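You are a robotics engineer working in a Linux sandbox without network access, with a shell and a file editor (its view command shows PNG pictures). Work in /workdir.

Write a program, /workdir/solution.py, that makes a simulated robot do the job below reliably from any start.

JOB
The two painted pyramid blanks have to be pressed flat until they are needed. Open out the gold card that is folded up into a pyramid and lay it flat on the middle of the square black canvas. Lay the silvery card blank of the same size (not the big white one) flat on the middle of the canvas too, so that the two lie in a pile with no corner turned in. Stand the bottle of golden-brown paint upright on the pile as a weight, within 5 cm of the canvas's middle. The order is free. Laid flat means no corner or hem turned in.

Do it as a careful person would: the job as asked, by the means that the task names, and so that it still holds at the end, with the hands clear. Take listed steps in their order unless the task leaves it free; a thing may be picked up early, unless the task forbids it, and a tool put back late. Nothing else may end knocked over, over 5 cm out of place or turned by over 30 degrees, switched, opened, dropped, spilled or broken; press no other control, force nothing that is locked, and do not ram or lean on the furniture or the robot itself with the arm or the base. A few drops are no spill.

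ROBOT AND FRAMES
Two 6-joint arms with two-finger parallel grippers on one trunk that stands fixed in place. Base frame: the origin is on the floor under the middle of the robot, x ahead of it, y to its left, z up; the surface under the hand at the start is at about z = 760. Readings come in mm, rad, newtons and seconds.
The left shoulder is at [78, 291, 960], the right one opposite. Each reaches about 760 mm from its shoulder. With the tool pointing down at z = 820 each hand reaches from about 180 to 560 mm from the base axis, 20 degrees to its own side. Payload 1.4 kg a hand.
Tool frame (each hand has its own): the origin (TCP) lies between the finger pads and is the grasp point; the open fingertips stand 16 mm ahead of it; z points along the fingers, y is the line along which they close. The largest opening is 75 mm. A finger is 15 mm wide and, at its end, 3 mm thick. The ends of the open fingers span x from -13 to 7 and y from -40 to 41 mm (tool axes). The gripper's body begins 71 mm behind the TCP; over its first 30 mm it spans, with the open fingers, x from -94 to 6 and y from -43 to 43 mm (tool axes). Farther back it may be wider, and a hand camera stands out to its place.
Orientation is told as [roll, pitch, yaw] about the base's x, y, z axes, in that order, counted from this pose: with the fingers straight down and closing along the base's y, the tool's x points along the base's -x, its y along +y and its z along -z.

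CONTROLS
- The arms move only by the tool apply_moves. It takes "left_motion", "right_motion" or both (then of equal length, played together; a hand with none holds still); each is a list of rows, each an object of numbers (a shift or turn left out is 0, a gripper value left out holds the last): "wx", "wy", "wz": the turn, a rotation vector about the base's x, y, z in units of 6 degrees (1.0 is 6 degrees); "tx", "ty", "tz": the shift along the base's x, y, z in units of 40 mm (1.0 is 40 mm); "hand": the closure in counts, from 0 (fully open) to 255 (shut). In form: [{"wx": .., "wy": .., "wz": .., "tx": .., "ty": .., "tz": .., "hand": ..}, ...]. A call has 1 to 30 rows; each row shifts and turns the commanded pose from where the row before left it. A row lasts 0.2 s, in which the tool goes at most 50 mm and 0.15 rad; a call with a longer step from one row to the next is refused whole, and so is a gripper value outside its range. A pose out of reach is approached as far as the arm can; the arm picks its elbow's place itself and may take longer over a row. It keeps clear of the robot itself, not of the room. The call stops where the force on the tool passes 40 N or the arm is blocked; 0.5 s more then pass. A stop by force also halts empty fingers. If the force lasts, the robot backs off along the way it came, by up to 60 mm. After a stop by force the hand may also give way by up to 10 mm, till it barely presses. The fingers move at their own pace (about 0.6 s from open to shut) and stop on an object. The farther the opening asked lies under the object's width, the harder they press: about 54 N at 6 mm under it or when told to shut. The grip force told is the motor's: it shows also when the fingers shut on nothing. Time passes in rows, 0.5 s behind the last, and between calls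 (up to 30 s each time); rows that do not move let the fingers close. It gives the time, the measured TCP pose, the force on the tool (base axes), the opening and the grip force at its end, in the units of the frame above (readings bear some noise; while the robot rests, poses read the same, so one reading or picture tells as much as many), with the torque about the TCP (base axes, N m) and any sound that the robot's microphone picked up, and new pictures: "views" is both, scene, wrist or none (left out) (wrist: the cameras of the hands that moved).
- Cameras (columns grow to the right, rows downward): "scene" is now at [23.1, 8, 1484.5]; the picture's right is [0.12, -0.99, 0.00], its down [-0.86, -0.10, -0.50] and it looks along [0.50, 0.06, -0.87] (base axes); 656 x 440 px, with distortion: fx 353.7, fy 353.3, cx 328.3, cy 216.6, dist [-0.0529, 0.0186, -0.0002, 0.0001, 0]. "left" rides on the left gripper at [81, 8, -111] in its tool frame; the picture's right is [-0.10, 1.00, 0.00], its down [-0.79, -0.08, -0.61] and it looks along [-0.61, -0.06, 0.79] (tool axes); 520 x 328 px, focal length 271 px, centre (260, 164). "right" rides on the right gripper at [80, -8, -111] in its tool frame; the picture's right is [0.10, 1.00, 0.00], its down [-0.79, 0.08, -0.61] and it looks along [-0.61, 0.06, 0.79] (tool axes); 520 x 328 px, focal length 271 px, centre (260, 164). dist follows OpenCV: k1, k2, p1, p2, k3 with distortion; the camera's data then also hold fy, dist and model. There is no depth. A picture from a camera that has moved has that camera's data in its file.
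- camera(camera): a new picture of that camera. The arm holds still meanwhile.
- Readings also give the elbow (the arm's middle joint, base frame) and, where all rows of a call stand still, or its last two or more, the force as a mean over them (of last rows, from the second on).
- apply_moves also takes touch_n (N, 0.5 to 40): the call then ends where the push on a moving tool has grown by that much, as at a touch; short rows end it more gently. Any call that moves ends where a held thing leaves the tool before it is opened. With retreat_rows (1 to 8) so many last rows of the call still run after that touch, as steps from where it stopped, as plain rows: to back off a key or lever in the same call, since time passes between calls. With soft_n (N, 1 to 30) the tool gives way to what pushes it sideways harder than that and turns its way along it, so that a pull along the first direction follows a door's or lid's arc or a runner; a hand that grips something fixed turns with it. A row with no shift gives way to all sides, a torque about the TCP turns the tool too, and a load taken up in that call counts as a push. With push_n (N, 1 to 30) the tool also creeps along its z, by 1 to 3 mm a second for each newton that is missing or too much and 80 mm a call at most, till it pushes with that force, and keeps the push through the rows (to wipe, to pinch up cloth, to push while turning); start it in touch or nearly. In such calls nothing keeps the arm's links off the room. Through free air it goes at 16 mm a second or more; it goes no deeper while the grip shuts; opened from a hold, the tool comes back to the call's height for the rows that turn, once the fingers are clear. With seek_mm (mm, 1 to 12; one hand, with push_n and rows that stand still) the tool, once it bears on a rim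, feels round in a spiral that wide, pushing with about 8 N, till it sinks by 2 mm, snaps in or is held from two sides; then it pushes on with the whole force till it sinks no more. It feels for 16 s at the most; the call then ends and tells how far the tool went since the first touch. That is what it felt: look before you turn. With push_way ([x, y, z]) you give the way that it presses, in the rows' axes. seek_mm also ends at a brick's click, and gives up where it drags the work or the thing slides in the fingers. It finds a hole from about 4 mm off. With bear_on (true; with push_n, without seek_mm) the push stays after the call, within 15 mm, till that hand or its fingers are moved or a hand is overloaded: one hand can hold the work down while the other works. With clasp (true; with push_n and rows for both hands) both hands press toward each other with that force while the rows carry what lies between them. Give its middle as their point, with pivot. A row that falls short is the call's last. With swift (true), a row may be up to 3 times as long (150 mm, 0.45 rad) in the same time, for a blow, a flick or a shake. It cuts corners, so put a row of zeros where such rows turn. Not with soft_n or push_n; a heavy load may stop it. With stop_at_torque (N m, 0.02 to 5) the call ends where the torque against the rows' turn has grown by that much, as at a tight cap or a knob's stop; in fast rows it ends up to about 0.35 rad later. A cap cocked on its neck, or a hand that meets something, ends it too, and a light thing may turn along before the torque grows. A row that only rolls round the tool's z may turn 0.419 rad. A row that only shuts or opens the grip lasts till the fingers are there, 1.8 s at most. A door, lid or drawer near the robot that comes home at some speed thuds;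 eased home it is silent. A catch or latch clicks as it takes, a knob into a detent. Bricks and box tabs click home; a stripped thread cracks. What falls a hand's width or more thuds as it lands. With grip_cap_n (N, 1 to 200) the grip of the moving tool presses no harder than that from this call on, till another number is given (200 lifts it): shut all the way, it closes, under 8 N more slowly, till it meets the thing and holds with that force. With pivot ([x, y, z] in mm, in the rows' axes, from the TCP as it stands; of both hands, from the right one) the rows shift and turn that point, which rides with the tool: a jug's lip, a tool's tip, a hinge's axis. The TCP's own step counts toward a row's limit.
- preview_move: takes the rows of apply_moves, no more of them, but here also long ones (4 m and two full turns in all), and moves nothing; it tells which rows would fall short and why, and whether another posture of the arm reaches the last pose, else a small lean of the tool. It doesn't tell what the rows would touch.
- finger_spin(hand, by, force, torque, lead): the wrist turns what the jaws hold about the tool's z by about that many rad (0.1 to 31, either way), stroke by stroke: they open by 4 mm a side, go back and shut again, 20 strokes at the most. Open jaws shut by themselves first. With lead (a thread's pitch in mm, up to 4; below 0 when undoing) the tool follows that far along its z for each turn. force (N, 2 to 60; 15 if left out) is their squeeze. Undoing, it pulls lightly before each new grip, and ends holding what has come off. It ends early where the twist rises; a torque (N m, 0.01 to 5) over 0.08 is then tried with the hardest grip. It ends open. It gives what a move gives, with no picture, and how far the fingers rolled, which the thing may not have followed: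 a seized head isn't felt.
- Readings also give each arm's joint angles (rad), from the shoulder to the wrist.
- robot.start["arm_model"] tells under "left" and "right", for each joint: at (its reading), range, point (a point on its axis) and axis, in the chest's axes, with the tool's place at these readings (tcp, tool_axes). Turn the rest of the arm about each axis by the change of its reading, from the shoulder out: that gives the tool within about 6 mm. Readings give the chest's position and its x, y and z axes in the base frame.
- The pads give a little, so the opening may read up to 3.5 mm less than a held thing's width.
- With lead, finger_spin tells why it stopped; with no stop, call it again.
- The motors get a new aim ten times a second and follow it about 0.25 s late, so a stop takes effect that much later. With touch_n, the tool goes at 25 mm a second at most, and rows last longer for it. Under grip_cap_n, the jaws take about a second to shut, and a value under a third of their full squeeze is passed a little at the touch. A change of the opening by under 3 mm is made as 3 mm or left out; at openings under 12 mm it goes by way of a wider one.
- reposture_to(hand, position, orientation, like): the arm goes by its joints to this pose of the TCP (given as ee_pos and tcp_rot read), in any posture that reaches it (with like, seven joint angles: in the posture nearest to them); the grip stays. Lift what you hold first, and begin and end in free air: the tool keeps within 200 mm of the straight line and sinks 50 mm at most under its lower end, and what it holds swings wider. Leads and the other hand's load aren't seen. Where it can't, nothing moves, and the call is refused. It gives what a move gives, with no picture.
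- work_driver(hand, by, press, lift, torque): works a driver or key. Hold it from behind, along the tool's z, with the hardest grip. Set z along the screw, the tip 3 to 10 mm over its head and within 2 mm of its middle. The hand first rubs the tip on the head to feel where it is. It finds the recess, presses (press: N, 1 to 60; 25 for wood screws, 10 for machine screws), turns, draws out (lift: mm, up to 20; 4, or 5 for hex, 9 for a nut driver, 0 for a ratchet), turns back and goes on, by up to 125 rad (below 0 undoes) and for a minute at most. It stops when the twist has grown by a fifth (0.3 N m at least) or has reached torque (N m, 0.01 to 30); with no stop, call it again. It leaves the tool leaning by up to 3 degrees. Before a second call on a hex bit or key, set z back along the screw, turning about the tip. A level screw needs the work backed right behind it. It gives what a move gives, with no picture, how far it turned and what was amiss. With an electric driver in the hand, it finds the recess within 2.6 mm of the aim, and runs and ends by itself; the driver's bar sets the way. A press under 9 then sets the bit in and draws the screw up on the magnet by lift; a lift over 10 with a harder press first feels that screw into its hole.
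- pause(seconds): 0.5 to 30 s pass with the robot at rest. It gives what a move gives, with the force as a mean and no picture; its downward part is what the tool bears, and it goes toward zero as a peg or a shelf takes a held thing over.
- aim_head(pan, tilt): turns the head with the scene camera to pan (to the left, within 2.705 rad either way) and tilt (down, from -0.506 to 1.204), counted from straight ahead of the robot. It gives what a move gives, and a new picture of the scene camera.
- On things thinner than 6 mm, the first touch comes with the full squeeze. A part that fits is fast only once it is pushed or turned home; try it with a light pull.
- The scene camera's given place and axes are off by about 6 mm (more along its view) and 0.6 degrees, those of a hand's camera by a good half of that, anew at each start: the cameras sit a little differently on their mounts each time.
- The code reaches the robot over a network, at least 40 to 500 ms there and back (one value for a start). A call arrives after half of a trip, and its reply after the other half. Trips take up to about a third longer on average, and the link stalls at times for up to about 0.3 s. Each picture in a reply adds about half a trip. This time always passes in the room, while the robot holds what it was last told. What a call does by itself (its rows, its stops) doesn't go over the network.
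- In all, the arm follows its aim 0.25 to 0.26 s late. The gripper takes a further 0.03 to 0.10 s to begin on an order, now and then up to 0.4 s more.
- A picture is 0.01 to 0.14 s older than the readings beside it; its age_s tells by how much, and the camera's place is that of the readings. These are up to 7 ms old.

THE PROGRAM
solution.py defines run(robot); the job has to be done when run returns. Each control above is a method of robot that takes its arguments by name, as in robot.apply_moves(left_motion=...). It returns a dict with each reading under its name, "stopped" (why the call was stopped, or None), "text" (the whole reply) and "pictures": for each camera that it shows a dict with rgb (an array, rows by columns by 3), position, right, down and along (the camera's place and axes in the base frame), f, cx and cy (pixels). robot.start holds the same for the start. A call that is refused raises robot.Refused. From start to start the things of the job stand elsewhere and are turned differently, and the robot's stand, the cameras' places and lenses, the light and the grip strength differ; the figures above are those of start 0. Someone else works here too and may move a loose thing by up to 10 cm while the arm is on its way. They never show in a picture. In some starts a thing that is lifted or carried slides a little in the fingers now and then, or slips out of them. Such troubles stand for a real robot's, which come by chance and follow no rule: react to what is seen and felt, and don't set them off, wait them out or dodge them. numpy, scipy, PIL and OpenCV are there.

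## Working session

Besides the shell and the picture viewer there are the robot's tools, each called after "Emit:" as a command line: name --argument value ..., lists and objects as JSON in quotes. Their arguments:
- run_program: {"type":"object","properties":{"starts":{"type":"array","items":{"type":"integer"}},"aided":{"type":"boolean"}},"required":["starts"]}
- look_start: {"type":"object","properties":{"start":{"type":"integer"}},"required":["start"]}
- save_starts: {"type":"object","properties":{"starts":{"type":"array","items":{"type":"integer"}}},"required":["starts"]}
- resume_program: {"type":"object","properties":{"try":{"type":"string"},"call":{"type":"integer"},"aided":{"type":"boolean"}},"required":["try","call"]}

Start 0 reads:
t: 0.0
left_ee_pos: [299.5, 149.1, 1006.2]
left_tcp_rot: [0.003, -0.005, 0.0]
left_contact_force: [-0.3, 0.2, -0.3]
left_wrist_torque: [-0.01, 0.0, -0.01]
left_opening: 74.9
left_finger_force: 0.0
left_joint angles: [0.492, 0.188, 0.0, 1.513, 1.436, 1.576, 0.492]
left_elbow: [120.9, 267.1, 1219.0]
right_ee_pos: [257.8, -92.1, 1006.3]
right_tcp_rot: [-0.002, -0.005, 0.001]
right_contact_force: [0.3, -0.6, 0.3]
right_wrist_torque: [-0.01, 0.0, -0.03]
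right_opening: 74.9
right_finger_force: 0.1
right_joint angles: [0.712, 0.18, 0.0, 1.524, 1.435, 1.576, 0.71]
right_elbow: [111.1, -255.9, 1219.8]
chest position: [0.0, -0.1, 960.1]
chest axes: [[1.0, 0.0, 0.0], [0.0, 1.0, 0.0], [0.0, 0.0, 1.0]]
head pan, tilt: [0.115, 1.047]
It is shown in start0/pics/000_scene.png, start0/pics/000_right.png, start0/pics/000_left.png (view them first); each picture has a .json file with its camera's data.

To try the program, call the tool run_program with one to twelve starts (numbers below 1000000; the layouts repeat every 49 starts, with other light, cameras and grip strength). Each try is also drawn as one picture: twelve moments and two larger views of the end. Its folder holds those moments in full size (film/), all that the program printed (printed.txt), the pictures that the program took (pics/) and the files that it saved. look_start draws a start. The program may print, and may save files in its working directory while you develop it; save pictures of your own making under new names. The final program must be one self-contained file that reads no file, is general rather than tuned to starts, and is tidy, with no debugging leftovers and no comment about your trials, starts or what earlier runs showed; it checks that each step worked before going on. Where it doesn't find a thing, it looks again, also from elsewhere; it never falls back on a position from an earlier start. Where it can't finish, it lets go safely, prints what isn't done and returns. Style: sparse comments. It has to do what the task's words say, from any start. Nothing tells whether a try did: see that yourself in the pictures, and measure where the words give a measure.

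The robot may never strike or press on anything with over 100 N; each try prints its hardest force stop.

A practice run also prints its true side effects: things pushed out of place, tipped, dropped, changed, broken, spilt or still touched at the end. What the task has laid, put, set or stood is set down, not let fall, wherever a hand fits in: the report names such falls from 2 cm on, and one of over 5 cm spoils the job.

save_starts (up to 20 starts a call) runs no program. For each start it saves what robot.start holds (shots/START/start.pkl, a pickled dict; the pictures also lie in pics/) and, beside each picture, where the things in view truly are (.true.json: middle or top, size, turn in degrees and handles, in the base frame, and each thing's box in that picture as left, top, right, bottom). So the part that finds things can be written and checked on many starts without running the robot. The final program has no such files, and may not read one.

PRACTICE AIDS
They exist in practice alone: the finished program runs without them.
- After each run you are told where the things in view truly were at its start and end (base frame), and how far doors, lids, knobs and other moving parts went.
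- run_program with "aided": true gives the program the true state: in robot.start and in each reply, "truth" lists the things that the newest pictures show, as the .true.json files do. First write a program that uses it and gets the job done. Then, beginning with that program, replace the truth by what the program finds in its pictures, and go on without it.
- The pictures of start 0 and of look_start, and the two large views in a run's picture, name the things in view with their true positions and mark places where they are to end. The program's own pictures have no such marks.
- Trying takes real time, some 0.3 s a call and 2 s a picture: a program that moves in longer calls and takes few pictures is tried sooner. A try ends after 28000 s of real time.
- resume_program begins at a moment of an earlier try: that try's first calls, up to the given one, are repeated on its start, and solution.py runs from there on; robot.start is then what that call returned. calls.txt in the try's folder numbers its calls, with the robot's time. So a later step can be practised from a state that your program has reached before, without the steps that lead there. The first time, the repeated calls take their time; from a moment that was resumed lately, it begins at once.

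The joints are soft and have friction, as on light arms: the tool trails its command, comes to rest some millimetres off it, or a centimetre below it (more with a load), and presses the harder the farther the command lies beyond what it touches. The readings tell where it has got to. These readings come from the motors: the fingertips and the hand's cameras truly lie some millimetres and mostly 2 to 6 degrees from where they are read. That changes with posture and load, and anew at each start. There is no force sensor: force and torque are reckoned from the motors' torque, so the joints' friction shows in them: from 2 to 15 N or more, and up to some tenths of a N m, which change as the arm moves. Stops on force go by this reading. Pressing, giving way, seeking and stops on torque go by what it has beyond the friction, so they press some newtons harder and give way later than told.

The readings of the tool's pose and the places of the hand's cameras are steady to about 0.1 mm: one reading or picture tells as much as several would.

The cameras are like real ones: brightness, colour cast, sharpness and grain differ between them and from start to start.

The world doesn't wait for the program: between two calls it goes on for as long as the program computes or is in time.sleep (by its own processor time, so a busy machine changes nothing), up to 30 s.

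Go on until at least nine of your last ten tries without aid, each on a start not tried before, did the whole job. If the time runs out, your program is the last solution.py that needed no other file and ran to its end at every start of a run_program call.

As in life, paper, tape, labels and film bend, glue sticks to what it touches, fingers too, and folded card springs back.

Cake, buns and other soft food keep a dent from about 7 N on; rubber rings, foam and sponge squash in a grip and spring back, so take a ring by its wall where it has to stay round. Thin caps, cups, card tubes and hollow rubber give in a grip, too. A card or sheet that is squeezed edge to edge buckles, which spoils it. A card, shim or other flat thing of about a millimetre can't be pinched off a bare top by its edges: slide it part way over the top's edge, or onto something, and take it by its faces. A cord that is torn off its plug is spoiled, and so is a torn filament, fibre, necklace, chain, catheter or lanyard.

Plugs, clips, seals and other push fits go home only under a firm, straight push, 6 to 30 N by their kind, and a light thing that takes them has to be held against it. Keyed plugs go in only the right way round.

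```bash
cd /workdir && ls -laR . | head -50 && cat start0/pics/*.json && nproc && free -g && python3 -c "import cv2, scipy, numpy; print(cv2.__version__, scipy.__version__, numpy.__version__)"
```

```text
.:
total 16
drwxr-xr-x  4 agent agent 4096 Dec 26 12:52 .
drwxr-xr-x 22 root  root  4096 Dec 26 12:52 ..
drwxr-xr-x  2 agent agent 4096 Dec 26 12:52 pics
drwxr-xr-x  3 agent agent 4096 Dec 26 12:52 start0

./pics:
total 8
drwxr-xr-x 2 agent agent 4096 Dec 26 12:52 .
drwxr-xr-x 4 agent agent 4096 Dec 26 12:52 ..

./start0:
total 12
drwxr-xr-x 3 agent agent 4096 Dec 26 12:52 .
drwxr-xr-x 4 agent agent 4096 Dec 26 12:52 ..
drwxr-xr-x 2 agent agent 4096 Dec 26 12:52 pics

./start0/pics:
total 864
drwxr-xr-x 2 agent agent   4096 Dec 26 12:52 .
drwxr-xr-x 3 agent agent   4096 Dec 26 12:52 ..
-rw-r--r-- 1 agent agent    193 Jan  1  1970 000_left.json
-rw-r--r-- 1 agent agent 242564 Jan  1  1970 000_left.png
-rw-r--r-- 1 agent agent    198 Jan  1  1970 000_right.json
-rw-r--r-- 1 agent agent 255670 Jan  1  1970 000_right.png
-rw-r--r-- 1 agent agent    272 Jan  1  1970 000_scene.json
-rw-r--r-- 1 agent agent 358348 Jan  1  1970 000_scene.png
{"position": [219.4, 157.4, 1116.0], "right": [0.1, 0.995, 0.0027], "down": [0.7831, -0.0803, 0.6167], "along": [0.6138, -0.0595, -0.7872], "f": 270.8, "cx": 260.0, "cy": 164.0, "age_s": 0.024}{"position": [177.1, -100.5, 1116.7], "right": [-0.0973, 0.9953, -0.0036], "down": [0.7839, 0.0789, 0.6159], "along": [0.6133, 0.0571, -0.7878], "f": 270.8, "cx": 260.0, "cy": 164.0, "age_s": 0.021}{"position": [23.1, 8.0, 1484.5], "right": [0.1153, -0.9933, 0.0], "down": [-0.8604, -0.0999, -0.4997], "along": [0.4964, 0.0576, -0.8662], "f": 353.7, "cx": 328.3, "cy": 216.6, "fy": 353.3, "dist": [-0.0529, 0.0186, -0.0002, 0.0001, 0], "model": "radial",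 "age_s": 0.043}2
               total        used        free      shared  buff/cache   available
Mem:               3           0           3           0           0           3
Swap:              0           0           0
4.12.0 1.16.1 2.3.5
```

View /workdir/start0/pics/000_scene.png

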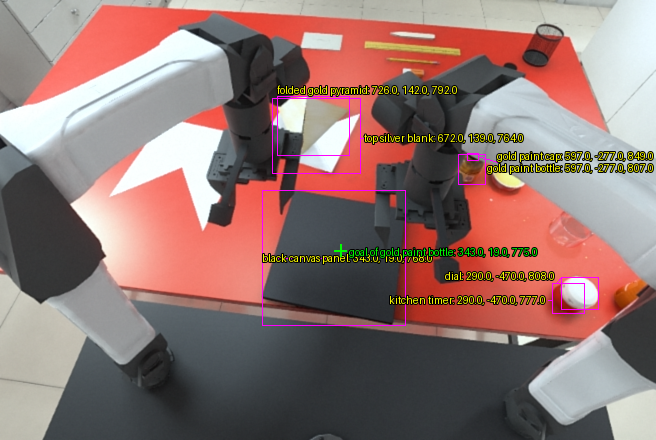

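View /workdir/start0/pics/000_right.png

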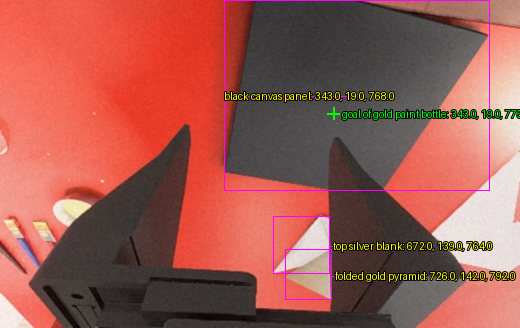

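View /workdir/start0/pics/000_left.png

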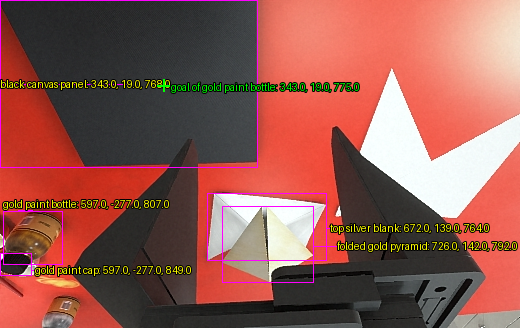

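Emit:
save_starts --starts '[0,1,2,3,4,5,6,7,8,9,10,11,12,13,14,15,16,17,18,19]'

```text
shots/0: start.pkl, pics/000_scene.true.json, pics/000_right.true.json, pics/000_left.true.json
shots/1: start.pkl, pics/000_scene.true.json, pics/000_right.true.json, pics/000_left.true.json
shots/2: start.pkl, pics/000_scene.true.json, pics/000_right.true.json, pics/000_left.true.json
shots/3: start.pkl, pics/000_scene.true.json, pics/000_right.true.json, pics/000_left.true.json
shots/4: start.pkl, pics/000_scene.true.json, pics/000_right.true.json, pics/000_left.true.json
shots/5: start.pkl, pics/000_scene.true.json, pics/000_right.true.json, pics/000_left.true.json
shots/6: start.pkl, pics/000_scene.true.json, pics/000_right.true.json, pics/000_left.true.json
shots/7: start.pkl, pics/000_scene.true.json, pics/000_right.true.json, pics/000_left.true.json
shots/8: start.pkl, pics/000_scene.true.json, pics/000_right.true.json, pics/000_left.true.json
shots/9: start.pkl, pics/000_scene.true.json, pics/000_right.true.json, pics/000_left.true.json
shots/10: start.pkl, pics/000_scene.true.json, pics/000_right.true.json, pics/000_left.true.json
shots/11: start.pkl, pics/000_scene.true.json, pics/000_right.true.json, pics/000_left.true.json
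shots/12: start.pkl, pics/000_scene.true.json, pics/000_right.true.json, pics/000_left.true.json
shots/13: start.pkl, pics/000_scene.true.json, pics/000_right.true.json, pics/000_left.true.json
shots/14: start.pkl, pics/000_scene.true.json, pics/000_right.true.json, pics/000_left.true.json
shots/15: start.pkl, pics/000_scene.true.json, pics/000_right.true.json, pics/000_left.true.json
shots/16: start.pkl, pics/000_scene.true.json, pics/000_right.true.json, pics/000_left.true.json
shots/17: start.pkl, pics/000_scene.true.json, pics/000_right.true.json, pics/000_left.true.json
shots/18: start.pkl, pics/000_scene.true.json, pics/000_right.true.json, pics/000_left.true.json
shots/19: start.pkl, pics/000_scene.true.json, pics/000_right.true.json, pics/000_left.true.json
```

Emit:
look_start --start 1

```text
t: 0.0
left_ee_pos: [288.0, 171.4, 1006.3]
left_tcp_rot: [-0.002, -0.01, 0.002]
left_contact_force: [-0.3, -0.6, 1.3]
left_wrist_torque: [-0.03, -0.01, -0.03]
left_opening: 75.0
left_finger_force: 0.1
left_joint angles: [0.443, 0.105, 0.0, 1.609, 1.417, 1.574, 0.445]
left_elbow: [102.9, 279.8, 1222.9]
right_ee_pos: [257.1, -93.2, 1006.1]
right_tcp_rot: [0.0, -0.005, 0.004]
right_contact_force: [0.1, 0.4, -0.6]
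right_wrist_torque: [-0.02, -0.02, 0.03]
right_opening: 75.0
right_finger_force: 0.1
right_joint angles: [0.71, 0.175, 0.0, 1.531, 1.431, 1.574, 0.707]
right_elbow: [109.9, -257.1, 1220.1]
chest position: [0.1, 0.0, 960.3]
chest axes: [[1.0, 0.0004, 0.0], [-0.0004, 1.0, 0.0], [0.0, 0.0, 1.0]]
head pan, tilt: [-0.079, 0.885]
pictures: runs/002_start1/pics/000_scene.png, runs/002_start1/pics/000_right.png, runs/002_start1/pics/000_left.png
```

Emit:
save_starts --starts '[20,21,22,23,24,25,26,27,28,29,30,31,32,33,34,35,36,37,38,39]'

```text
shots/20: start.pkl, pics/000_scene.true.json, pics/000_right.true.json, pics/000_left.true.json
shots/21: start.pkl, pics/000_scene.true.json, pics/000_right.true.json, pics/000_left.true.json
shots/22: start.pkl, pics/000_scene.true.json, pics/000_right.true.json, pics/000_left.true.json
shots/23: start.pkl, pics/000_scene.true.json, pics/000_right.true.json, pics/000_left.true.json
shots/24: start.pkl, pics/000_scene.true.json, pics/000_right.true.json, pics/000_left.true.json
shots/25: start.pkl, pics/000_scene.true.json, pics/000_right.true.json, pics/000_left.true.json
shots/26: start.pkl, pics/000_scene.true.json, pics/000_right.true.json, pics/000_left.true.json
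shots/27: start.pkl, pics/000_scene.true.json, pics/000_right.true.json, pics/000_left.true.json
shots/28: start.pkl, pics/000_scene.true.json, pics/000_right.true.json, pics/000_left.true.json
shots/29: start.pkl, pics/000_scene.true.json, pics/000_right.true.json, pics/000_left.true.json
shots/30: start.pkl, pics/000_scene.true.json, pics/000_right.true.json, pics/000_left.true.json
shots/31: start.pkl, pics/000_scene.true.json, pics/000_right.true.json, pics/000_left.true.json
shots/32: start.pkl, pics/000_scene.true.json, pics/000_right.true.json, pics/000_left.true.json
shots/33: start.pkl, pics/000_scene.true.json, pics/000_right.true.json, pics/000_left.true.json
shots/34: start.pkl, pics/000_scene.true.json, pics/000_right.true.json, pics/000_left.true.json
shots/35: start.pkl, pics/000_scene.true.json, pics/000_right.true.json, pics/000_left.true.json
shots/36: start.pkl, pics/000_scene.true.json, pics/000_right.true.json, pics/000_left.true.json
shots/37: start.pkl, pics/000_scene.true.json, pics/000_right.true.json, pics/000_left.true.json
shots/38: start.pkl, pics/000_scene.true.json, pics/000_right.true.json, pics/000_left.true.json
shots/39: start.pkl, pics/000_scene.true.json, pics/000_right.true.json, pics/000_left.true.json
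```

Emit:
save_starts --starts '[40,41,42,43,44,45,46,47,48]'

```text
shots/40: start.pkl, pics/000_scene.true.json, pics/000_right.true.json, pics/000_left.true.json
shots/41: start.pkl, pics/000_scene.true.json, pics/000_right.true.json, pics/000_left.true.json
shots/42: start.pkl, pics/000_scene.true.json, pics/000_right.true.json, pics/000_left.true.json
shots/43: start.pkl, pics/000_scene.true.json, pics/000_right.true.json, pics/000_left.true.json
shots/44: start.pkl, pics/000_scene.true.json, pics/000_right.true.json, pics/000_left.true.json
shots/45: start.pkl, pics/000_scene.true.json, pics/000_right.true.json, pics/000_left.true.json
shots/46: start.pkl, pics/000_scene.true.json, pics/000_right.true.json, pics/000_left.true.json
shots/47: start.pkl, pics/000_scene.true.json, pics/000_right.true.json, pics/000_left.true.json
shots/48: start.pkl, pics/000_scene.true.json, pics/000_right.true.json, pics/000_left.true.json
```

```bash
cd /workdir && ls shots/0 shots/0/pics; cat shots/0/pics/000_scene.true.json; echo; cat shots/1/pics/000_scene.true.json; python3 -c "
import pickle
d=pickle.load(open('shots/0/start.pkl','rb'))
for k,v in d.items():
    if k=='pictures':
        for c,p in v.items(): print(c,{a:(b.shape if a=='rgb' else b) for a,b in p.items()})
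    else: print(k,v)
"
```

```text
shots/0:
pics
start.pkl

shots/0/pics:
000_left.json
000_left.png
000_left.true.json
000_right.json
000_right.png
000_right.true.json
000_scene.json
000_scene.png
000_scene.true.json
{"time_s": 0.0, "things": [{"name": "folded gold pyramid", "centre": [726.0, 142.0, 792.0], "corners": [[603.0, 141.0, 767.0], [789.0, 32.0, 762.0], [795.0, 248.0, 762.0], [603.0, 150.0, 767.0]], "top_z": 851.0, "own_corners": [[603.0, 150.0, 767.0], [603.0, 141.0, 767.0], [789.0, 32.0, 762.0], [795.0, 248.0, 762.0]], "lies_open": 0.73, "box": [277, 96, 349, 155]}, {"name": "middle of the canvas", "top": [343.0, 19.0, 775.0], "size": [140.0, 140.0], "yaw": -5.0}, {"name": "top silver blank", "centre": [672.0, 139.0, 764.0], "corners": [[558.0, 59.0, 766.0], [774.0, 1.0, 764.0], [828.0, 210.0, 761.0], [615.0, 263.0, 767.0]], "top_z": 767.0, "own_corners": [[774.0, 1.0, 764.0], [828.0, 210.0, 761.0], [615.0, 263.0, 767.0], [558.0, 59.0, 766.0]], "lies_open": 1.0, "box": [272, 98, 360, 173]}, {"name": "gold paint bottle", "centre": [597.0, -277.0, 807.0], "size": [64.0, 64.0, 94.0], "yaw": 134.0, "tilt": 0, "foot_top_z": [760.0, 854.0], "box": [458, 154, 485, 184]}, {"name": "black canvas panel", "centre": [343.0, 19.0, 768.0], "size": [270.0, 270.0, 16.0], "yaw": -5.0, "tilt": 0, "foot_top_z": [760.0, 776.0], "box": [262, 190, 405, 325]}, {"name": "gold paint cap", "centre": [597.0, -277.0, 849.0], "size": [37.0, 37.0, 19.0], "yaw": 134.0, "tilt": 0, "foot_top_z": [840.0, 859.0], "box": [467, 153, 478, 160]}, {"name": "dial", "centre": [290.0, -470.0, 808.0], "moves": "turns", "axis": [0.0, 0.0, -1.0], "pivot": [290.0, -470.0, 799.0], "now": 0.0, "shut_open": [0.0, 355.0], "box": [561, 277, 598, 309]}, {"name": "kitchen timer", "centre": [290.0, -470.0, 777.0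], "size": [62.0, 62.0, 34.0], "yaw": 100.0, "tilt": 0, "foot_top_z": [760.0, 794.0], "box": [552, 283, 584, 313]}]}
{"time_s": 0.0, "things": [{"name": "folded gold pyramid", "centre": [726.0, 142.0, 792.0], "corners": [[603.0, 141.0, 767.0], [789.0, 32.0, 762.0], [795.0, 248.0, 762.0], [603.0, 150.0, 767.0]], "top_z": 851.0, "own_corners": [[603.0, 150.0, 767.0], [603.0, 141.0, 767.0], [789.0, 32.0, 762.0], [795.0, 248.0, 762.0]], "lies_open": 0.73, "box": [241, 178, 300, 225]}, {"name": "middle of the canvas", "top": [378.0, 105.0, 775.0], "size": [140.0, 140.0], "yaw": -94.0}, {"name": "top silver blank", "centre": [672.0, 139.0, 764.0], "corners": [[558.0, 59.0, 766.0], [774.0, 1.0, 764.0], [828.0, 210.0, 761.0], [615.0, 264.0, 767.0]], "top_z": 767.0, "own_corners": [[774.0, 1.0, 764.0], [828.0, 210.0, 761.0], [615.0, 264.0, 767.0], [558.0, 59.0, 766.0]], "lies_open": 1.0, "box": [234, 179, 310, 235]}, {"name": "gold paint bottle", "centre": [594.0, -261.0, 807.0], "size": [64.0, 64.0, 94.0], "yaw": -169.0, "tilt": 0, "foot_top_z": [760.0, 854.0], "box": [391, 210, 407, 228]}, {"name": "black canvas panel", "centre": [378.0, 105.0, 768.0], "size": [270.0, 270.0, 16.0], "yaw": -94.0, "tilt": 0, "foot_top_z": [760.0, 776.0], "box": [213, 247, 327, 345]}, {"name": "gold paint cap", "centre": [594.0, -261.0, 849.0], "size": [37.0, 37.0, 19.0], "yaw": -169.0, "tilt": 0, "foot_top_z": [840.0, 859.0]}, {"name": "dial", "centre": [290.0, -470.0, 808.0], "moves": "turns", "axis": [0.0, 0.0, -1.0], "pivot": [290.0, -470.0, 799.0], "now": 0.0, "shut_open": [0.0, 355.0], "box": [488, 288, 517, 314]}, {"name": "kitchen timer", "centre": [290.0, -470.0, 777.0], "size": [62.0, 62.0, 34.0], "yaw": 100.0, "tilt": 0, "foot_top_z": [760.0, 794.0], "box": [484, 294, 509, 319]}, {"name":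 "big white pyramid blank", "centre": [564.0, 436.0, 761.0], "corners": [[361.0, 334.0, 761.0], [656.0, 286.0, 764.0], [698.0, 545.0, 765.0], [425.0, 594.0, 762.0]], "top_z": 765.0, "own_corners": [[425.0, 594.0, 762.0], [361.0, 334.0, 761.0], [656.0, 286.0, 764.0], [698.0, 545.0, 765.0]], "lies_open": 1.0, "box": [99, 211, 204, 302]}]}stopped None
text t: 0.0
left_ee_pos: [299.5, 149.1, 1006.2]
left_tcp_rot: [0.003, -0.005, 0.0]
left_contact_force: [-0.3, 0.2, -0.3]
left_wrist_torque: [-0.01, 0.0, -0.01]
left_opening: 74.9
left_finger_force: 0.0
left_joint angles: [0.492, 0.188, 0.0, 1.513, 1.436, 1.576, 0.492]
left_elbow: [120.9, 267.1, 1219.0]
right_ee_pos: [257.8, -92.1, 1006.3]
right_tcp_rot: [-0.002, -0.005, 0.001]
right_contact_force: [0.3, -0.6, 0.3]
right_wrist_torque: [-0.01, 0.0, -0.03]
right_opening: 74.9
right_finger_force: 0.1
right_joint angles: [0.712, 0.18, 0.0, 1.524, 1.435, 1.576, 0.71]
right_elbow: [111.1, -255.9, 1219.8]
chest position: [0.0, -0.1, 960.1]
chest axes: [[1.0, 0.0, 0.0], [0.0, 1.0, 0.0], [0.0, 0.0, 1.0]]
head pan, tilt: [0.115, 1.047]
t 0.0
left_ee_pos [299.5, 149.1, 1006.2]
left_tcp_rot [0.003, -0.005, 0.0]
left_contact_force [-0.3, 0.2, -0.3]
left_wrist_torque [-0.01, 0.0, -0.01]
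left_opening 74.9
left_finger_force 0.0
left_joint angles [0.492, 0.188, 0.0, 1.513, 1.436, 1.576, 0.492]
left_elbow [120.9, 267.1, 1219.0]
right_ee_pos [257.8, -92.1, 1006.3]
right_tcp_rot [-0.002, -0.005, 0.001]
right_contact_force [0.3, -0.6, 0.3]
right_wrist_torque [-0.01, 0.0, -0.03]
right_opening 74.9
right_finger_force 0.1
right_joint angles [0.712, 0.18, 0.0, 1.524, 1.435, 1.576, 0.71]
right_elbow [111.1, -255.9, 1219.8]
chest position [0.0, -0.1, 960.1]
chest axes [[1.0, 0.0, 0.0], [0.0, 1.0, 0.0], [0.0, 0.0, 1.0]]
head pan, tilt [0.115, 1.047]
scene {'position': array([  23.1,    8. , 1484.5]), 'right': array([ 0.1153, -0.9933,  0.    ]), 'down': array([-0.8604, -0.0999, -0.4997]), 'along': array([ 0.4964,  0.0576, -0.8662]), 'f': 353.7, 'cx': 328.3, 'cy': 216.6, 'fy': 353.3, 'dist': array([-0.0529,  0.0186, -0.0002,  0.0001,  0.    ]), 'model': 'radial', 'age_s': 0.043, 'rgb': (440, 656, 3)}
right {'position': array([ 177.1, -100.5, 1116.7]), 'right': array([-0.0973,  0.9953, -0.0036]), 'down': array([0.7839, 0.0789, 0.6159]), 'along': array([ 0.6133,  0.0571, -0.7878]), 'f': 270.8, 'cx': 260.0, 'cy': 164.0, 'age_s': 0.021, 'rgb': (328, 520, 3)}
left {'position': array([ 219.4,  157.4, 1116. ]), 'right': array([0.1   , 0.995 , 0.0027]), 'down': array([ 0.7831, -0.0803,  0.6167]), 'along': array([ 0.6138, -0.0595, -0.7872]), 'f': 270.8, 'cx': 260.0, 'cy': 164.0, 'age_s': 0.024, 'rgb': (328, 520, 3)}
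arm_model {'left': {'at': [0.49201, 0.18884, 0.0, 1.5125, 1.43641, 1.57656, 0.49166], 'range': [[-2.58309, 3.01942], [-1.53589, 2.05949], [0.0, 0.0], [0.03491, 3.05433], [-1.53589, 1.53589], [0.03491, 3.10669], [-2.05949, 2.05949]], 'point': [[60.0, 300.0, -40.9], [77.6, 290.5, 0.0], [77.6, 290.5, 0.0], [121.3, 267.1, 259.3], [342.3, 148.7, 286.9], [377.4, 129.9, 213.1], [342.8, 148.7, 177.6]], 'axis': [[0.0, 0.0, -1.0], [0.4723, 0.8814, 0.0], [0.0, 0.0, 0.0], [0.4723, 0.8814, 0.0], [0.4723, 0.8814, 0.0], [0.8814, -0.4723, 0.0038], [-0.0061, -0.0032, 1.0]], 'slides': [False, False, False, False, False, False, False], 'tcp': [299.6, 149.1, 46.3], 'tool_axes': [[-1.0, 0.0003, -0.0061], [0.0003, 1.0, 0.0032], [0.0061, 0.0032, -1.0]]}, 'right': {'at': [0.71279, 0.18047, 0.0, 1.52315, 1.43553, 1.57568, 0.71122], 'range': [[-2.58309, 3.01942], [-1.53589, 2.05949], [0.0, 0.0], [0.03491, 3.05433], [-1.53589, 1.53589], [0.03491, 3.10669], [-2.05949, 2.05949]], 'point': [[60.0, -300.0, -40.9], [75.1, -286.9, 0.0], [75.1, -286.9, 0.0], [111.0, -255.9, 259.7], [300.7, -91.9, 286.8], [330.7, -66.0, 212.9], [301.0, -91.9, 177.5]], 'axis': [[0.0, 0.0, 1.0], [-0.6539, 0.7565, 0.0], [0.0, 0.0, 0.0], [-0.6539, 0.7565, 0.0], [-0.6539, 0.7565, 0.0], [-0.7565, -0.6539, -0.0026], [0.0052, -0.0021, -1.0]], 'slides': [False, False, False, False, False, False, False], 'tcp': [257.7, -92.2, 46.2], 'tool_axes': [[-1.0, -0.0016, -0.0052], [-0.0016, 1.0, -0.0021], [0.0052, -0.0021, -1.0]]}}
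```

```bash
cd /workdir && mkdir -p tools view && cat > tools/mont.py <<'E'
import sys, cv2, numpy as np
def mont(files, out, cols=3, scale=1.0, labels=None):
    ims=[]
    for i,f in enumerate(files):
        im=cv2.imread(f) if isinstance(f,str) else f
        im=cv2.resize(im,None,fx=scale,fy=scale,interpolation=cv2.INTER_CUBIC if scale>1 else cv2.INTER_AREA)
        lab=labels[i] if labels else (f[-30:] if isinstance(f,str) else str(i))
        cv2.putText(im,lab,(3,14),0,0.45,(0,0,0),3);cv2.putText(im,lab,(3,14),0,0.45,(0,255,255),1)
        ims.append(im)
    h=max(i.shape[0] for i in ims);w=max(i.shape[1] for i in ims)
    rows=(len(ims)+cols-1)//cols
    M=np.zeros((rows*h,cols*w,3),np.uint8)
    for i,im in enumerate(ims):
        M[i//cols*h:i//cols*h+im.shape[0],i%cols*w:i%cols*w+im.shape[1]]=im
    cv2.imwrite(out,M)
if __name__=='__main__':
    mont(sys.argv[4:],sys.argv[1],int(sys.argv[2]),float(sys.argv[3]))
E
python3 tools/mont.py view/a.png 3 1 $(for i in 0 1 2 3 4 5 6 7 8; do echo shots/$i/pics/000_scene.png; done)
python3 - <<'E'
import json,pickle
for s in range(49):
    T={}
    for c in ['scene','left','right']:
        for t in json.load(open(f'shots/{s}/pics/000_{c}.true.json'))['things']: T[t['name']]=t
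    d=pickle.load(open(f'shots/{s}/start.pkl','rb'))
    g=T.get('folded gold pyramid',{});si=T.get('top silver blank',{});b=T.get('gold paint bottle',{});c=T.get('black canvas panel',{});w=T.get('big white pyramid blank',{})
    print(s,g.get('centre'),g.get('lies_open'),si.get('centre'),b.get('centre'),c.get('centre'),c.get('yaw'),w.get('centre'),d['head pan, tilt'],d['chest position'],[k for k in T if k not in('folded gold pyramid','top silver blank','gold paint bottle','black canvas panel','big white pyramid blank','dial','kitchen timer','middle of the canvas','gold paint cap')])
E
```

```text
0 [726.0, 142.0, 792.0] 0.73 [672.0, 139.0, 764.0] [597.0, -277.0, 807.0] [343.0, 19.0, 768.0] -5.0 None [0.115, 1.047] [0.0, -0.1, 960.1] []
1 [726.0, 142.0, 792.0] 0.73 [672.0, 139.0, 764.0] [594.0, -261.0, 807.0] [378.0, 105.0, 768.0] -94.0 [564.0, 436.0, 761.0] [-0.079, 0.885] [0.1, 0.0, 960.3] []
2 [726.0, 192.0, 792.0] 0.73 [672.0, 189.0, 764.0] [715.0, -106.0, 807.0] [381.0, 165.0, 768.0] -99.0 None [0.017, 0.826] [0.1, 0.1, 960.0] []
3 [726.0, 92.0, 792.0] 0.73 [672.0, 89.0, 764.0] [692.0, -254.0, 807.0] [353.0, 15.0, 768.0] 13.0 None [-0.206, 1.019] [-0.2, 0.1, 960.1] []
4 [676.0, 92.0, 792.0] 0.73 [622.0, 89.0, 764.0] [543.0, -156.0, 807.0] [296.0, 1.0, 768.0] 78.0 [514.0, 386.0, 761.0] [-0.099, 0.969] [-0.0, 0.1, 959.8] ['dish of gold paint']
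5 [726.0, 142.0, 789.0] 0.75 [672.0, 139.0, 761.0] [667.0, -150.0, 807.0] [415.0, 56.0, 768.0] -92.0 None [0.307, 1.084] [0.1, -0.0, 960.1] []
6 [726.0, 42.0, 792.0] 0.73 [672.0, 39.0, 764.0] [647.0, -166.0, 807.0] [327.0, 16.0, 768.0] 95.0 None [0.082, 0.984] [0.1, 0.0, 960.0] []
7 [676.0, 92.0, 792.0] 0.73 [622.0, 89.0, 764.0] [703.0, -250.0, 807.0] [285.0, 1.0, 768.0] -1.0 [514.0, 386.0, 761.0] [-0.031, 1.007] [-0.0, 0.1, 960.1] ['dish of gold paint']
8 [676.0, 142.0, 792.0] 0.73 [622.0, 139.0, 764.0] [622.0, -195.0, 807.0] [303.0, 25.0, 768.0] -81.0 [514.0, 436.0, 761.0] [0.264, 0.908] [0.2, 0.0, 959.9] ['dish of gold paint', 'brush rinsing jar']
9 [726.0, 92.0, 792.0] 0.73 [672.0, 89.0, 764.0] [681.0, -335.0, 807.0] [362.0, -93.0, 768.0] -147.0 None [-0.049, 1.035] [-0.1, -0.1, 960.1] []
10 [726.0, 142.0, 792.0] 0.73 [672.0, 139.0, 764.0] [762.0, -267.0, 807.0] [312.0, -2.0, 768.0] -93.0 None [0.291, 0.963] [0.1, 0.1, 960.1] ['brush rinsing jar', 'dish of gold paint']
11 [555.0, 331.0, 792.0] 0.73 [519.0, 291.0, 764.0] [672.0, -29.0, 807.0] [474.0, -112.0, 768.0] 130.0 [232.0, 424.0, 761.0] [0.271, 1.105] [0.2, -0.2, 960.0] []
12 [676.0, 92.0, 792.0] 0.73 [622.0, 89.0, 764.0] [485.0, -202.0, 807.0] [269.0, 28.0, 768.0] 90.0 [514.0, 386.0, 761.0] [-0.07, 0.958] [0.0, 0.2, 959.9] ['dish of gold paint']
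13 [726.0, 142.0, 792.0] 0.73 [672.0, 139.0, 764.0] [747.0, -178.0, 807.0] [387.0, 95.0, 768.0] -2.0 None [0.22, 0.843] [-0.1, 0.2, 960.1] ['dish of gold paint']
14 [726.0, 142.0, 792.0] 0.73 [672.0, 139.0, 764.0] [691.0, -281.0, 807.0] [385.0, -37.0, 768.0] 88.0 None [-0.155, 0.942] [-0.2, -0.1, 960.0] []
15 [726.0, 142.0, 792.0] 0.73 [672.0, 139.0, 764.0] [747.0, -212.0, 807.0] [387.0, 45.0, 768.0] 81.0 None [0.216, 0.859] [0.1, -0.0, 960.1] ['brush rinsing jar', 'dish of gold paint']
16 [726.0, 142.0, 792.0] 0.73 [672.0, 139.0, 764.0] [732.0, -223.0, 807.0] [352.0, 102.0, 768.0] -174.0 [564.0, 436.0, 761.0] [-0.145, 1.126] [-0.1, 0.2, 960.1] []
17 [726.0, 192.0, 792.0] 0.73 [672.0, 189.0, 764.0] [478.0, -40.0, 807.0] [386.0, 182.0, 768.0] -95.0 [564.0, 486.0, 761.0] [0.48, 0.977] [-0.0, 0.0, 960.0] []
18 [726.0, 92.0, 789.0] 0.75 [672.0, 89.0, 761.0] [680.0, -185.0, 807.0] [363.0, 39.0, 768.0] 126.0 [564.0, 386.0, 761.0] [-0.072, 0.934] [-0.1, 0.1, 959.9] []
19 [676.0, 192.0, 789.0] 0.75 [622.0, 189.0, 761.0] [629.0, -228.0, 807.0] [366.0, 4.0, 768.0] 90.0 None [-0.049, 0.899] [-0.1, -0.1, 960.1] ['dish of gold paint', 'brush rinsing jar']
20 [676.0, 92.0, 792.0] 0.73 [622.0, 89.0, 764.0] [497.0, -301.0, 807.0] [344.0, 28.0, 768.0] 95.0 [514.0, 386.0, 761.0] [0.113, 0.899] [0.1, -0.0, 960.0] []
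21 [726.0, 192.0, 792.0] 0.73 [672.0, 189.0, 764.0] [734.0, -167.0, 807.0] [352.0, -2.0, 768.0] -176.0 None [0.26, 0.963] [0.0, -0.0, 960.1] []
22 [676.0, 142.0, 792.0] 0.73 [622.0, 139.0, 764.0] [389.0, -265.0, 807.0] [291.0, 23.0, 768.0] 120.0 None [-0.328, 1.18] [0.1, -0.2, 960.0] ['dish of gold paint', 'brush rinsing jar']
23 [676.0, 92.0, 792.0] 0.73 [622.0, 89.0, 764.0] [392.0, -249.0, 807.0] [293.0, 40.0, 768.0] 165.0 None [-0.332, 1.012] [0.0, 0.2, 960.0] ['dish of gold paint']
24 [676.0, 92.0, 792.0] 0.73 [622.0, 89.0, 764.0] [522.0, -220.0, 807.0] [285.0, -6.0, 768.0] -19.0 None [-0.138, 1.098] [-0.0, -0.0, 960.0] ['dish of gold paint']
25 [726.0, 192.0, 789.0] 0.75 [672.0, 189.0, 761.0] [727.0, -221.0, 807.0] [367.0, 32.0, 768.0] -115.0 None [-0.127, 0.969] [0.1, -0.1, 959.9] []
26 [726.0, 192.0, 792.0] 0.73 [672.0, 189.0, 764.0] [591.0, -220.0, 807.0] [339.0, -18.0, 768.0] -7.0 None [-0.101, 1.033] [0.1, -0.1, 959.8] ['brush rinsing jar']
27 [726.0, 142.0, 792.0] 0.73 [672.0, 139.0, 764.0] [749.0, -196.0, 807.0] [387.0, 55.0, 768.0] -179.0 None [0.222, 0.953] [0.0, -0.0, 959.9] ['dish of gold paint', 'brush rinsing jar']
28 [726.0, 142.0, 792.0] 0.73 [672.0, 139.0, 764.0] None [343.0, 76.0, 768.0] 149.0 None [-0.187, 1.007] [0.1, -0.1, 960.1] []
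29 [726.0, 192.0, 792.0] 0.73 [672.0, 189.0, 764.0] None [387.0, 130.0, 768.0] -103.0 [564.0, 486.0, 761.0] [0.162, 0.981] [-0.1, 0.3, 960.0] []
30 [726.0, 42.0, 792.0] 0.73 [672.0, 39.0, 764.0] [582.0, -251.0, 807.0] [351.0, 2.0, 768.0] -29.0 None [-0.082, 0.944] [-0.0, 0.0, 960.0] []
31 [676.0, 92.0, 792.0] 0.73 [622.0, 89.0, 764.0] [410.0, -191.0, 807.0] [276.0, 74.0, 768.0] 77.0 [514.0, 386.0, 761.0] [-0.152, 0.955] [-0.1, 0.1, 960.0] []
32 [726.0, 142.0, 792.0] 0.73 [672.0, 139.0, 764.0] [622.0, -183.0, 807.0] [361.0, -39.0, 768.0] 105.0 None [-0.227, 0.862] [0.1, 0.2, 959.9] []
33 [676.0, 92.0, 792.0] 0.73 [622.0, 89.0, 764.0] [464.0, -186.0, 807.0] [296.0, 40.0, 768.0] 17.0 None [-0.232, 1.108] [0.0, -0.1, 960.0] ['dish of gold paint']
34 [726.0, 142.0, 792.0] 0.73 [672.0, 139.0, 764.0] [619.0, -212.0, 807.0] [399.0, 41.0, 768.0] -4.0 None [0.12, 0.949] [0.2, -0.1, 960.0] []
35 [726.0, 192.0, 792.0] 0.73 [672.0, 189.0, 764.0] [523.0, -167.0, 807.0] [376.0, 106.0, 768.0] 15.0 None [0.169, 0.986] [0.1, 0.0, 959.9] []
36 [726.0, 42.0, 792.0] 0.73 [672.0, 39.0, 764.0] [628.0, -379.0, 807.0] [355.0, 28.0, 768.0] -91.0 None [-0.103, 1.07] [0.1, 0.0, 959.9] []
37 [726.0, 142.0, 792.0] 0.73 [672.0, 139.0, 764.0] [756.0, -197.0, 807.0] [369.0, 81.0, 768.0] -33.0 None [0.281, 0.951] [0.0, -0.0, 960.1] []
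38 [726.0, 142.0, 792.0] 0.73 [672.0, 139.0, 764.0] [622.0, -122.0, 807.0] [355.0, -23.0, 768.0] -129.0 None [0.302, 1.045] [0.0, 0.1, 959.9] []
39 [676.0, 92.0, 792.0] 0.73 [622.0, 89.0, 764.0] [449.0, -318.0, 807.0] [275.0, 16.0, 768.0] 180.0 None [-0.021, 1.004] [0.0, -0.1, 960.1] ['dish of gold paint']
40 [676.0, 92.0, 792.0] 0.73 [622.0, 89.0, 764.0] [433.0, -305.0, 807.0] [318.0, 4.0, 768.0] 28.0 [514.0, 386.0, 761.0] [-0.304, 1.096] [-0.0, 0.2, 960.0] ['dish of gold paint']
41 [726.0, 142.0, 792.0] 0.73 [672.0, 139.0, 764.0] [557.0, -285.0, 807.0] [367.0, -34.0, 768.0] 57.0 None [-0.218, 0.983] [-0.0, 0.0, 960.0] ['brush rinsing jar', 'dish of gold paint']
42 [726.0, 142.0, 792.0] 0.73 [672.0, 139.0, 764.0] [502.0, -239.0, 807.0] [375.0, 6.0, 768.0] -153.0 None [-0.339, 0.956] [-0.0, -0.1, 960.2] []
43 [676.0, 92.0, 792.0] 0.73 [622.0, 89.0, 764.0] [653.0, -174.0, 807.0] [326.0, -50.0, 768.0] -164.0 None [-0.021, 0.895] [-0.0, -0.0, 960.1] ['dish of gold paint']
44 [726.0, 142.0, 792.0] 0.73 [672.0, 139.0, 764.0] [671.0, -103.0, 807.0] [395.0, 53.0, 768.0] 91.0 None [0.028, 0.815] [0.1, -0.0, 959.9] []
45 [726.0, 92.0, 792.0] 0.73 [672.0, 89.0, 764.0] [621.0, -219.0, 807.0] [351.0, 39.0, 768.0] -122.0 [564.0, 386.0, 761.0] [-0.286, 1.126] [0.0, 0.0, 960.1] []
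46 [726.0, 142.0, 792.0] 0.73 [672.0, 139.0, 764.0] [491.0, -234.0, 807.0] [392.0, 71.0, 768.0] -84.0 None [0.199, 1.009] [-0.1, 0.2, 960.1] []
47 [676.0, 92.0, 792.0] 0.73 [622.0, 89.0, 764.0] [544.0, -281.0, 807.0] [291.0, 27.0, 768.0] -72.0 None [0.145, 1.079] [0.0, -0.1, 959.9] ['dish of gold paint']
48 [625.0, 260.0, 792.0] 0.73 [590.0, 220.0, 764.0] [736.0, -203.0, 807.0] [447.0, -100.0, 768.0] -15.0 [303.0, 353.0, 761.0] [-0.271, 1.042] [-0.1, 0.0, 959.9] []
```

View /workdir/view/a.png

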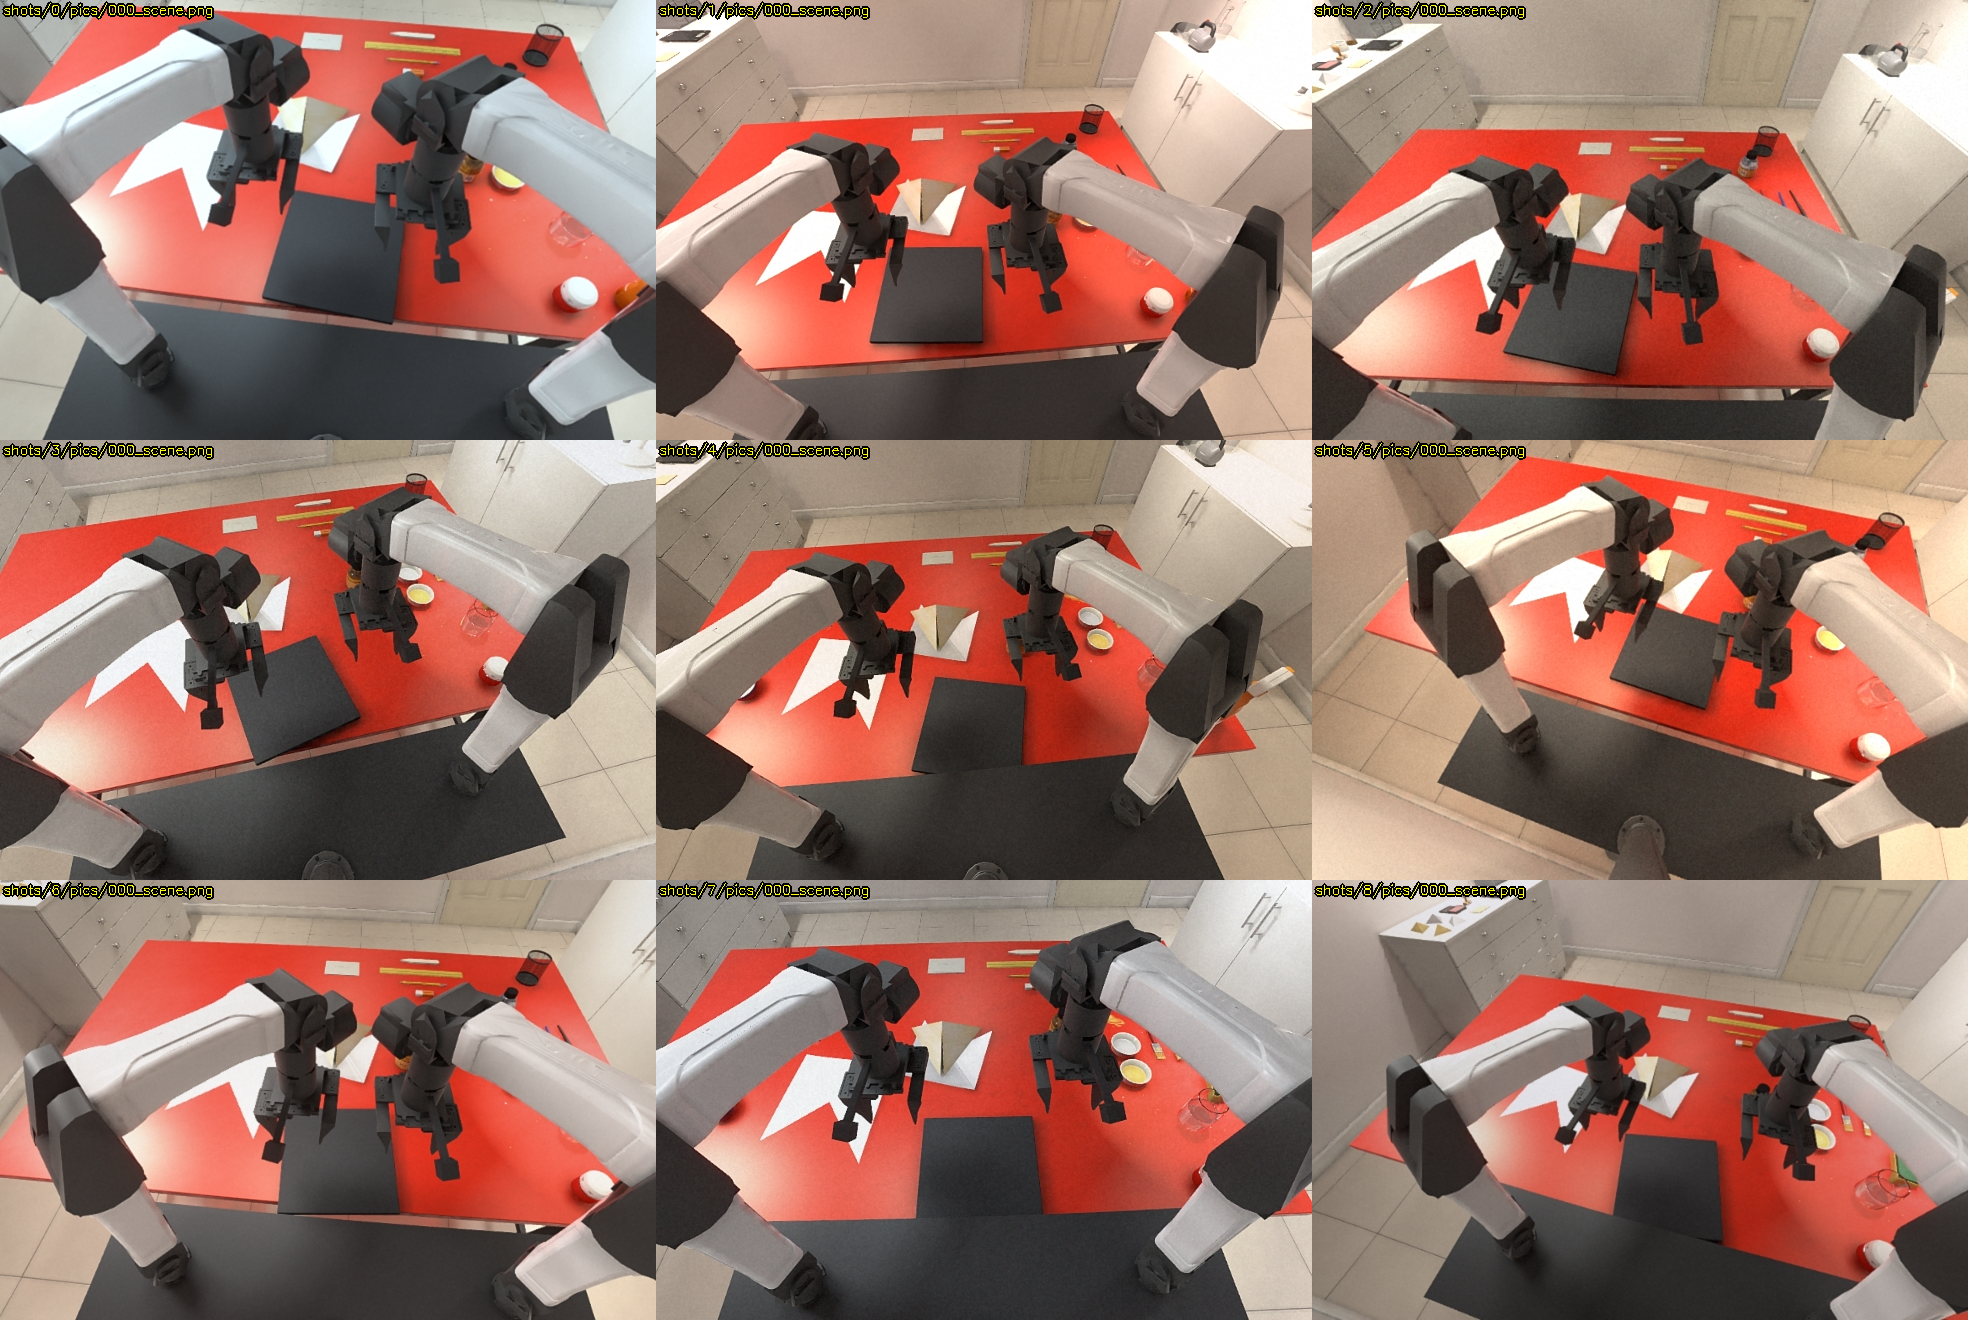

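```bash
cd /workdir && python3 - <<'E'
import json,cv2,sys
sys.path.insert(0,'tools')
from mont import mont
ims=[];L=[]
for s in range(49):
  for c in ['left','scene']:
    for t in json.load(open(f'shots/{s}/pics/000_{c}.true.json'))['things']:
        if t['name']=='top silver blank' and 'box' in t and len(ims)<20 and (c=='left' or s in(4,7,8,12)):
            b=t['box'];im=cv2.imread(f'shots/{s}/pics/000_{c}.png')
            cx,cy=(b[0]+b[2])//2,(b[1]+b[3])//2+ (10 if c=='left' else 0)
            r=75 if c=='left' else 55
            cr=cv2.getRectSubPix(im,(2*r,2*r),(cx,cy))
            ims.append(cv2.resize(cr,(400,400),interpolation=cv2.INTER_CUBIC));L.append(f'{s} {c}')
mont(ims,'view/a.png',5,1,L)
E
python3 - <<'E'
import json
for s in (0,5,11,18,48):
    for t in json.load(open(f'/workdir/shots/{s}/pics/000_scene.true.json'))['things']:
        if 'corners' in t: print(s,t)
E
```

```text
0 {'name': 'folded gold pyramid', 'centre': [726.0, 142.0, 792.0], 'corners': [[603.0, 141.0, 767.0], [789.0, 32.0, 762.0], [795.0, 248.0, 762.0], [603.0, 150.0, 767.0]], 'top_z': 851.0, 'own_corners': [[603.0, 150.0, 767.0], [603.0, 141.0, 767.0], [789.0, 32.0, 762.0], [795.0, 248.0, 762.0]], 'lies_open': 0.73, 'box': [277, 96, 349, 155]}
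0 {'name': 'top silver blank', 'centre': [672.0, 139.0, 764.0], 'corners': [[558.0, 59.0, 766.0], [774.0, 1.0, 764.0], [828.0, 210.0, 761.0], [615.0, 263.0, 767.0]], 'top_z': 767.0, 'own_corners': [[774.0, 1.0, 764.0], [828.0, 210.0, 761.0], [615.0, 263.0, 767.0], [558.0, 59.0, 766.0]], 'lies_open': 1.0, 'box': [272, 98, 360, 173]}
5 {'name': 'folded gold pyramid', 'centre': [726.0, 142.0, 789.0], 'corners': [[602.0, 139.0, 763.0], [789.0, 32.0, 760.0], [795.0, 248.0, 760.0], [602.0, 151.0, 762.0]], 'top_z': 847.0, 'own_corners': [[602.0, 151.0, 762.0], [602.0, 139.0, 763.0], [789.0, 32.0, 760.0], [795.0, 248.0, 760.0]], 'lies_open': 0.75, 'box': [335, 110, 392, 157]}
5 {'name': 'top silver blank', 'centre': [672.0, 139.0, 761.0], 'corners': [[557.0, 59.0, 763.0], [774.0, 1.0, 761.0], [828.0, 210.0, 760.0], [615.0, 263.0, 763.0]], 'top_z': 763.0, 'own_corners': [[774.0, 1.0, 761.0], [828.0, 210.0, 760.0], [615.0, 263.0, 763.0], [557.0, 59.0, 763.0]], 'lies_open': 1.0, 'box': [328, 108, 401, 174]}
11 {'name': 'folded gold pyramid', 'centre': [555.0, 331.0, 792.0], 'corners': [[468.0, 243.0, 767.0], [676.0, 298.0, 762.0], [528.0, 454.0, 762.0], [461.0, 250.0, 767.0]], 'top_z': 851.0, 'own_corners': [[461.0, 250.0, 767.0], [468.0, 243.0, 767.0], [676.0, 298.0, 762.0], [528.0, 454.0, 762.0]], 'lies_open': 0.73, 'box': [218, 112, 288, 170]}
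11 {'name': 'top silver blank', 'centre': [519.0, 291.0, 764.0], 'corners': [[494.0, 153.0, 766.0], [688.0, 265.0, 764.0], [579.0, 451.0, 761.0], [390.0, 339.0, 767.0]], 'top_z': 767.0, 'own_corners': [[688.0, 265.0, 764.0], [579.0, 451.0, 761.0], [390.0, 339.0, 767.0], [494.0, 153.0, 766.0]], 'lies_open': 1.0, 'box': [226, 120, 325, 182]}
11 {'name': 'big white pyramid blank', 'centre': [232.0, 424.0, 761.0], 'corners': [[160.0, 208.0, 761.0], [403.0, 383.0, 764.0], [249.0, 596.0, 765.0], [23.0, 438.0, 762.0]], 'top_z': 765.0, 'own_corners': [[23.0, 438.0, 762.0], [160.0, 208.0, 761.0], [403.0, 383.0, 764.0], [249.0, 596.0, 765.0]], 'lies_open': 1.0, 'box': [126, 178, 253, 278]}
18 {'name': 'folded gold pyramid', 'centre': [726.0, 92.0, 789.0], 'corners': [[601.0, 89.0, 763.0], [789.0, -18.0, 760.0], [795.0, 198.0, 760.0], [602.0, 101.0, 762.0]], 'top_z': 847.0, 'own_corners': [[602.0, 101.0, 762.0], [601.0, 89.0, 763.0], [789.0, -18.0, 760.0], [795.0, 198.0, 760.0]], 'lies_open': 0.75, 'box': [239, 151, 307, 209]}
18 {'name': 'top silver blank', 'centre': [672.0, 89.0, 761.0], 'corners': [[557.0, 9.0, 763.0], [774.0, -49.0, 761.0], [828.0, 160.0, 760.0], [615.0, 214.0, 763.0]], 'top_z': 763.0, 'own_corners': [[774.0, -49.0, 761.0], [828.0, 160.0, 760.0], [615.0, 214.0, 763.0], [557.0, 9.0, 763.0]], 'lies_open': 1.0, 'box': [235, 151, 317, 221]}
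18 {'name': 'big white pyramid blank', 'centre': [564.0, 386.0, 761.0], 'corners': [[361.0, 284.0, 761.0], [656.0, 236.0, 764.0], [698.0, 495.0, 765.0], [425.0, 544.0, 762.0]], 'top_z': 765.0, 'own_corners': [[425.0, 544.0, 762.0], [361.0, 284.0, 761.0], [656.0, 236.0, 764.0], [698.0, 495.0, 765.0]], 'lies_open': 1.0, 'box': [77, 191, 203, 301]}
48 {'name': 'folded gold pyramid', 'centre': [625.0, 260.0, 792.0], 'corners': [[539.0, 172.0, 767.0], [747.0, 227.0, 762.0], [599.0, 384.0, 762.0], [532.0, 179.0, 767.0]], 'top_z': 851.0, 'own_corners': [[532.0, 179.0, 767.0], [539.0, 172.0, 767.0], [747.0, 227.0, 762.0], [599.0, 384.0, 762.0]], 'lies_open': 0.73, 'box': [151, 163, 218, 212]}
48 {'name': 'top silver blank', 'centre': [590.0, 220.0, 764.0], 'corners': [[565.0, 82.0, 766.0], [759.0, 194.0, 764.0], [649.0, 381.0, 761.0], [461.0, 268.0, 767.0]], 'top_z': 767.0, 'own_corners': [[759.0, 194.0, 764.0], [649.0, 381.0, 761.0], [461.0, 268.0, 767.0], [565.0, 82.0, 766.0]], 'lies_open': 1.0, 'box': [154, 159, 249, 239]}
48 {'name': 'big white pyramid blank', 'centre': [303.0, 353.0, 761.0], 'corners': [[231.0, 138.0, 761.0], [474.0, 313.0, 764.0], [320.0, 525.0, 765.0], [93.0, 367.0, 762.0]], 'top_z': 765.0, 'own_corners': [[93.0, 367.0, 762.0], [231.0, 138.0, 761.0], [474.0, 313.0, 764.0], [320.0, 525.0, 765.0]], 'lies_open': 1.0, 'box': [89, 249, 246, 360]}
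```

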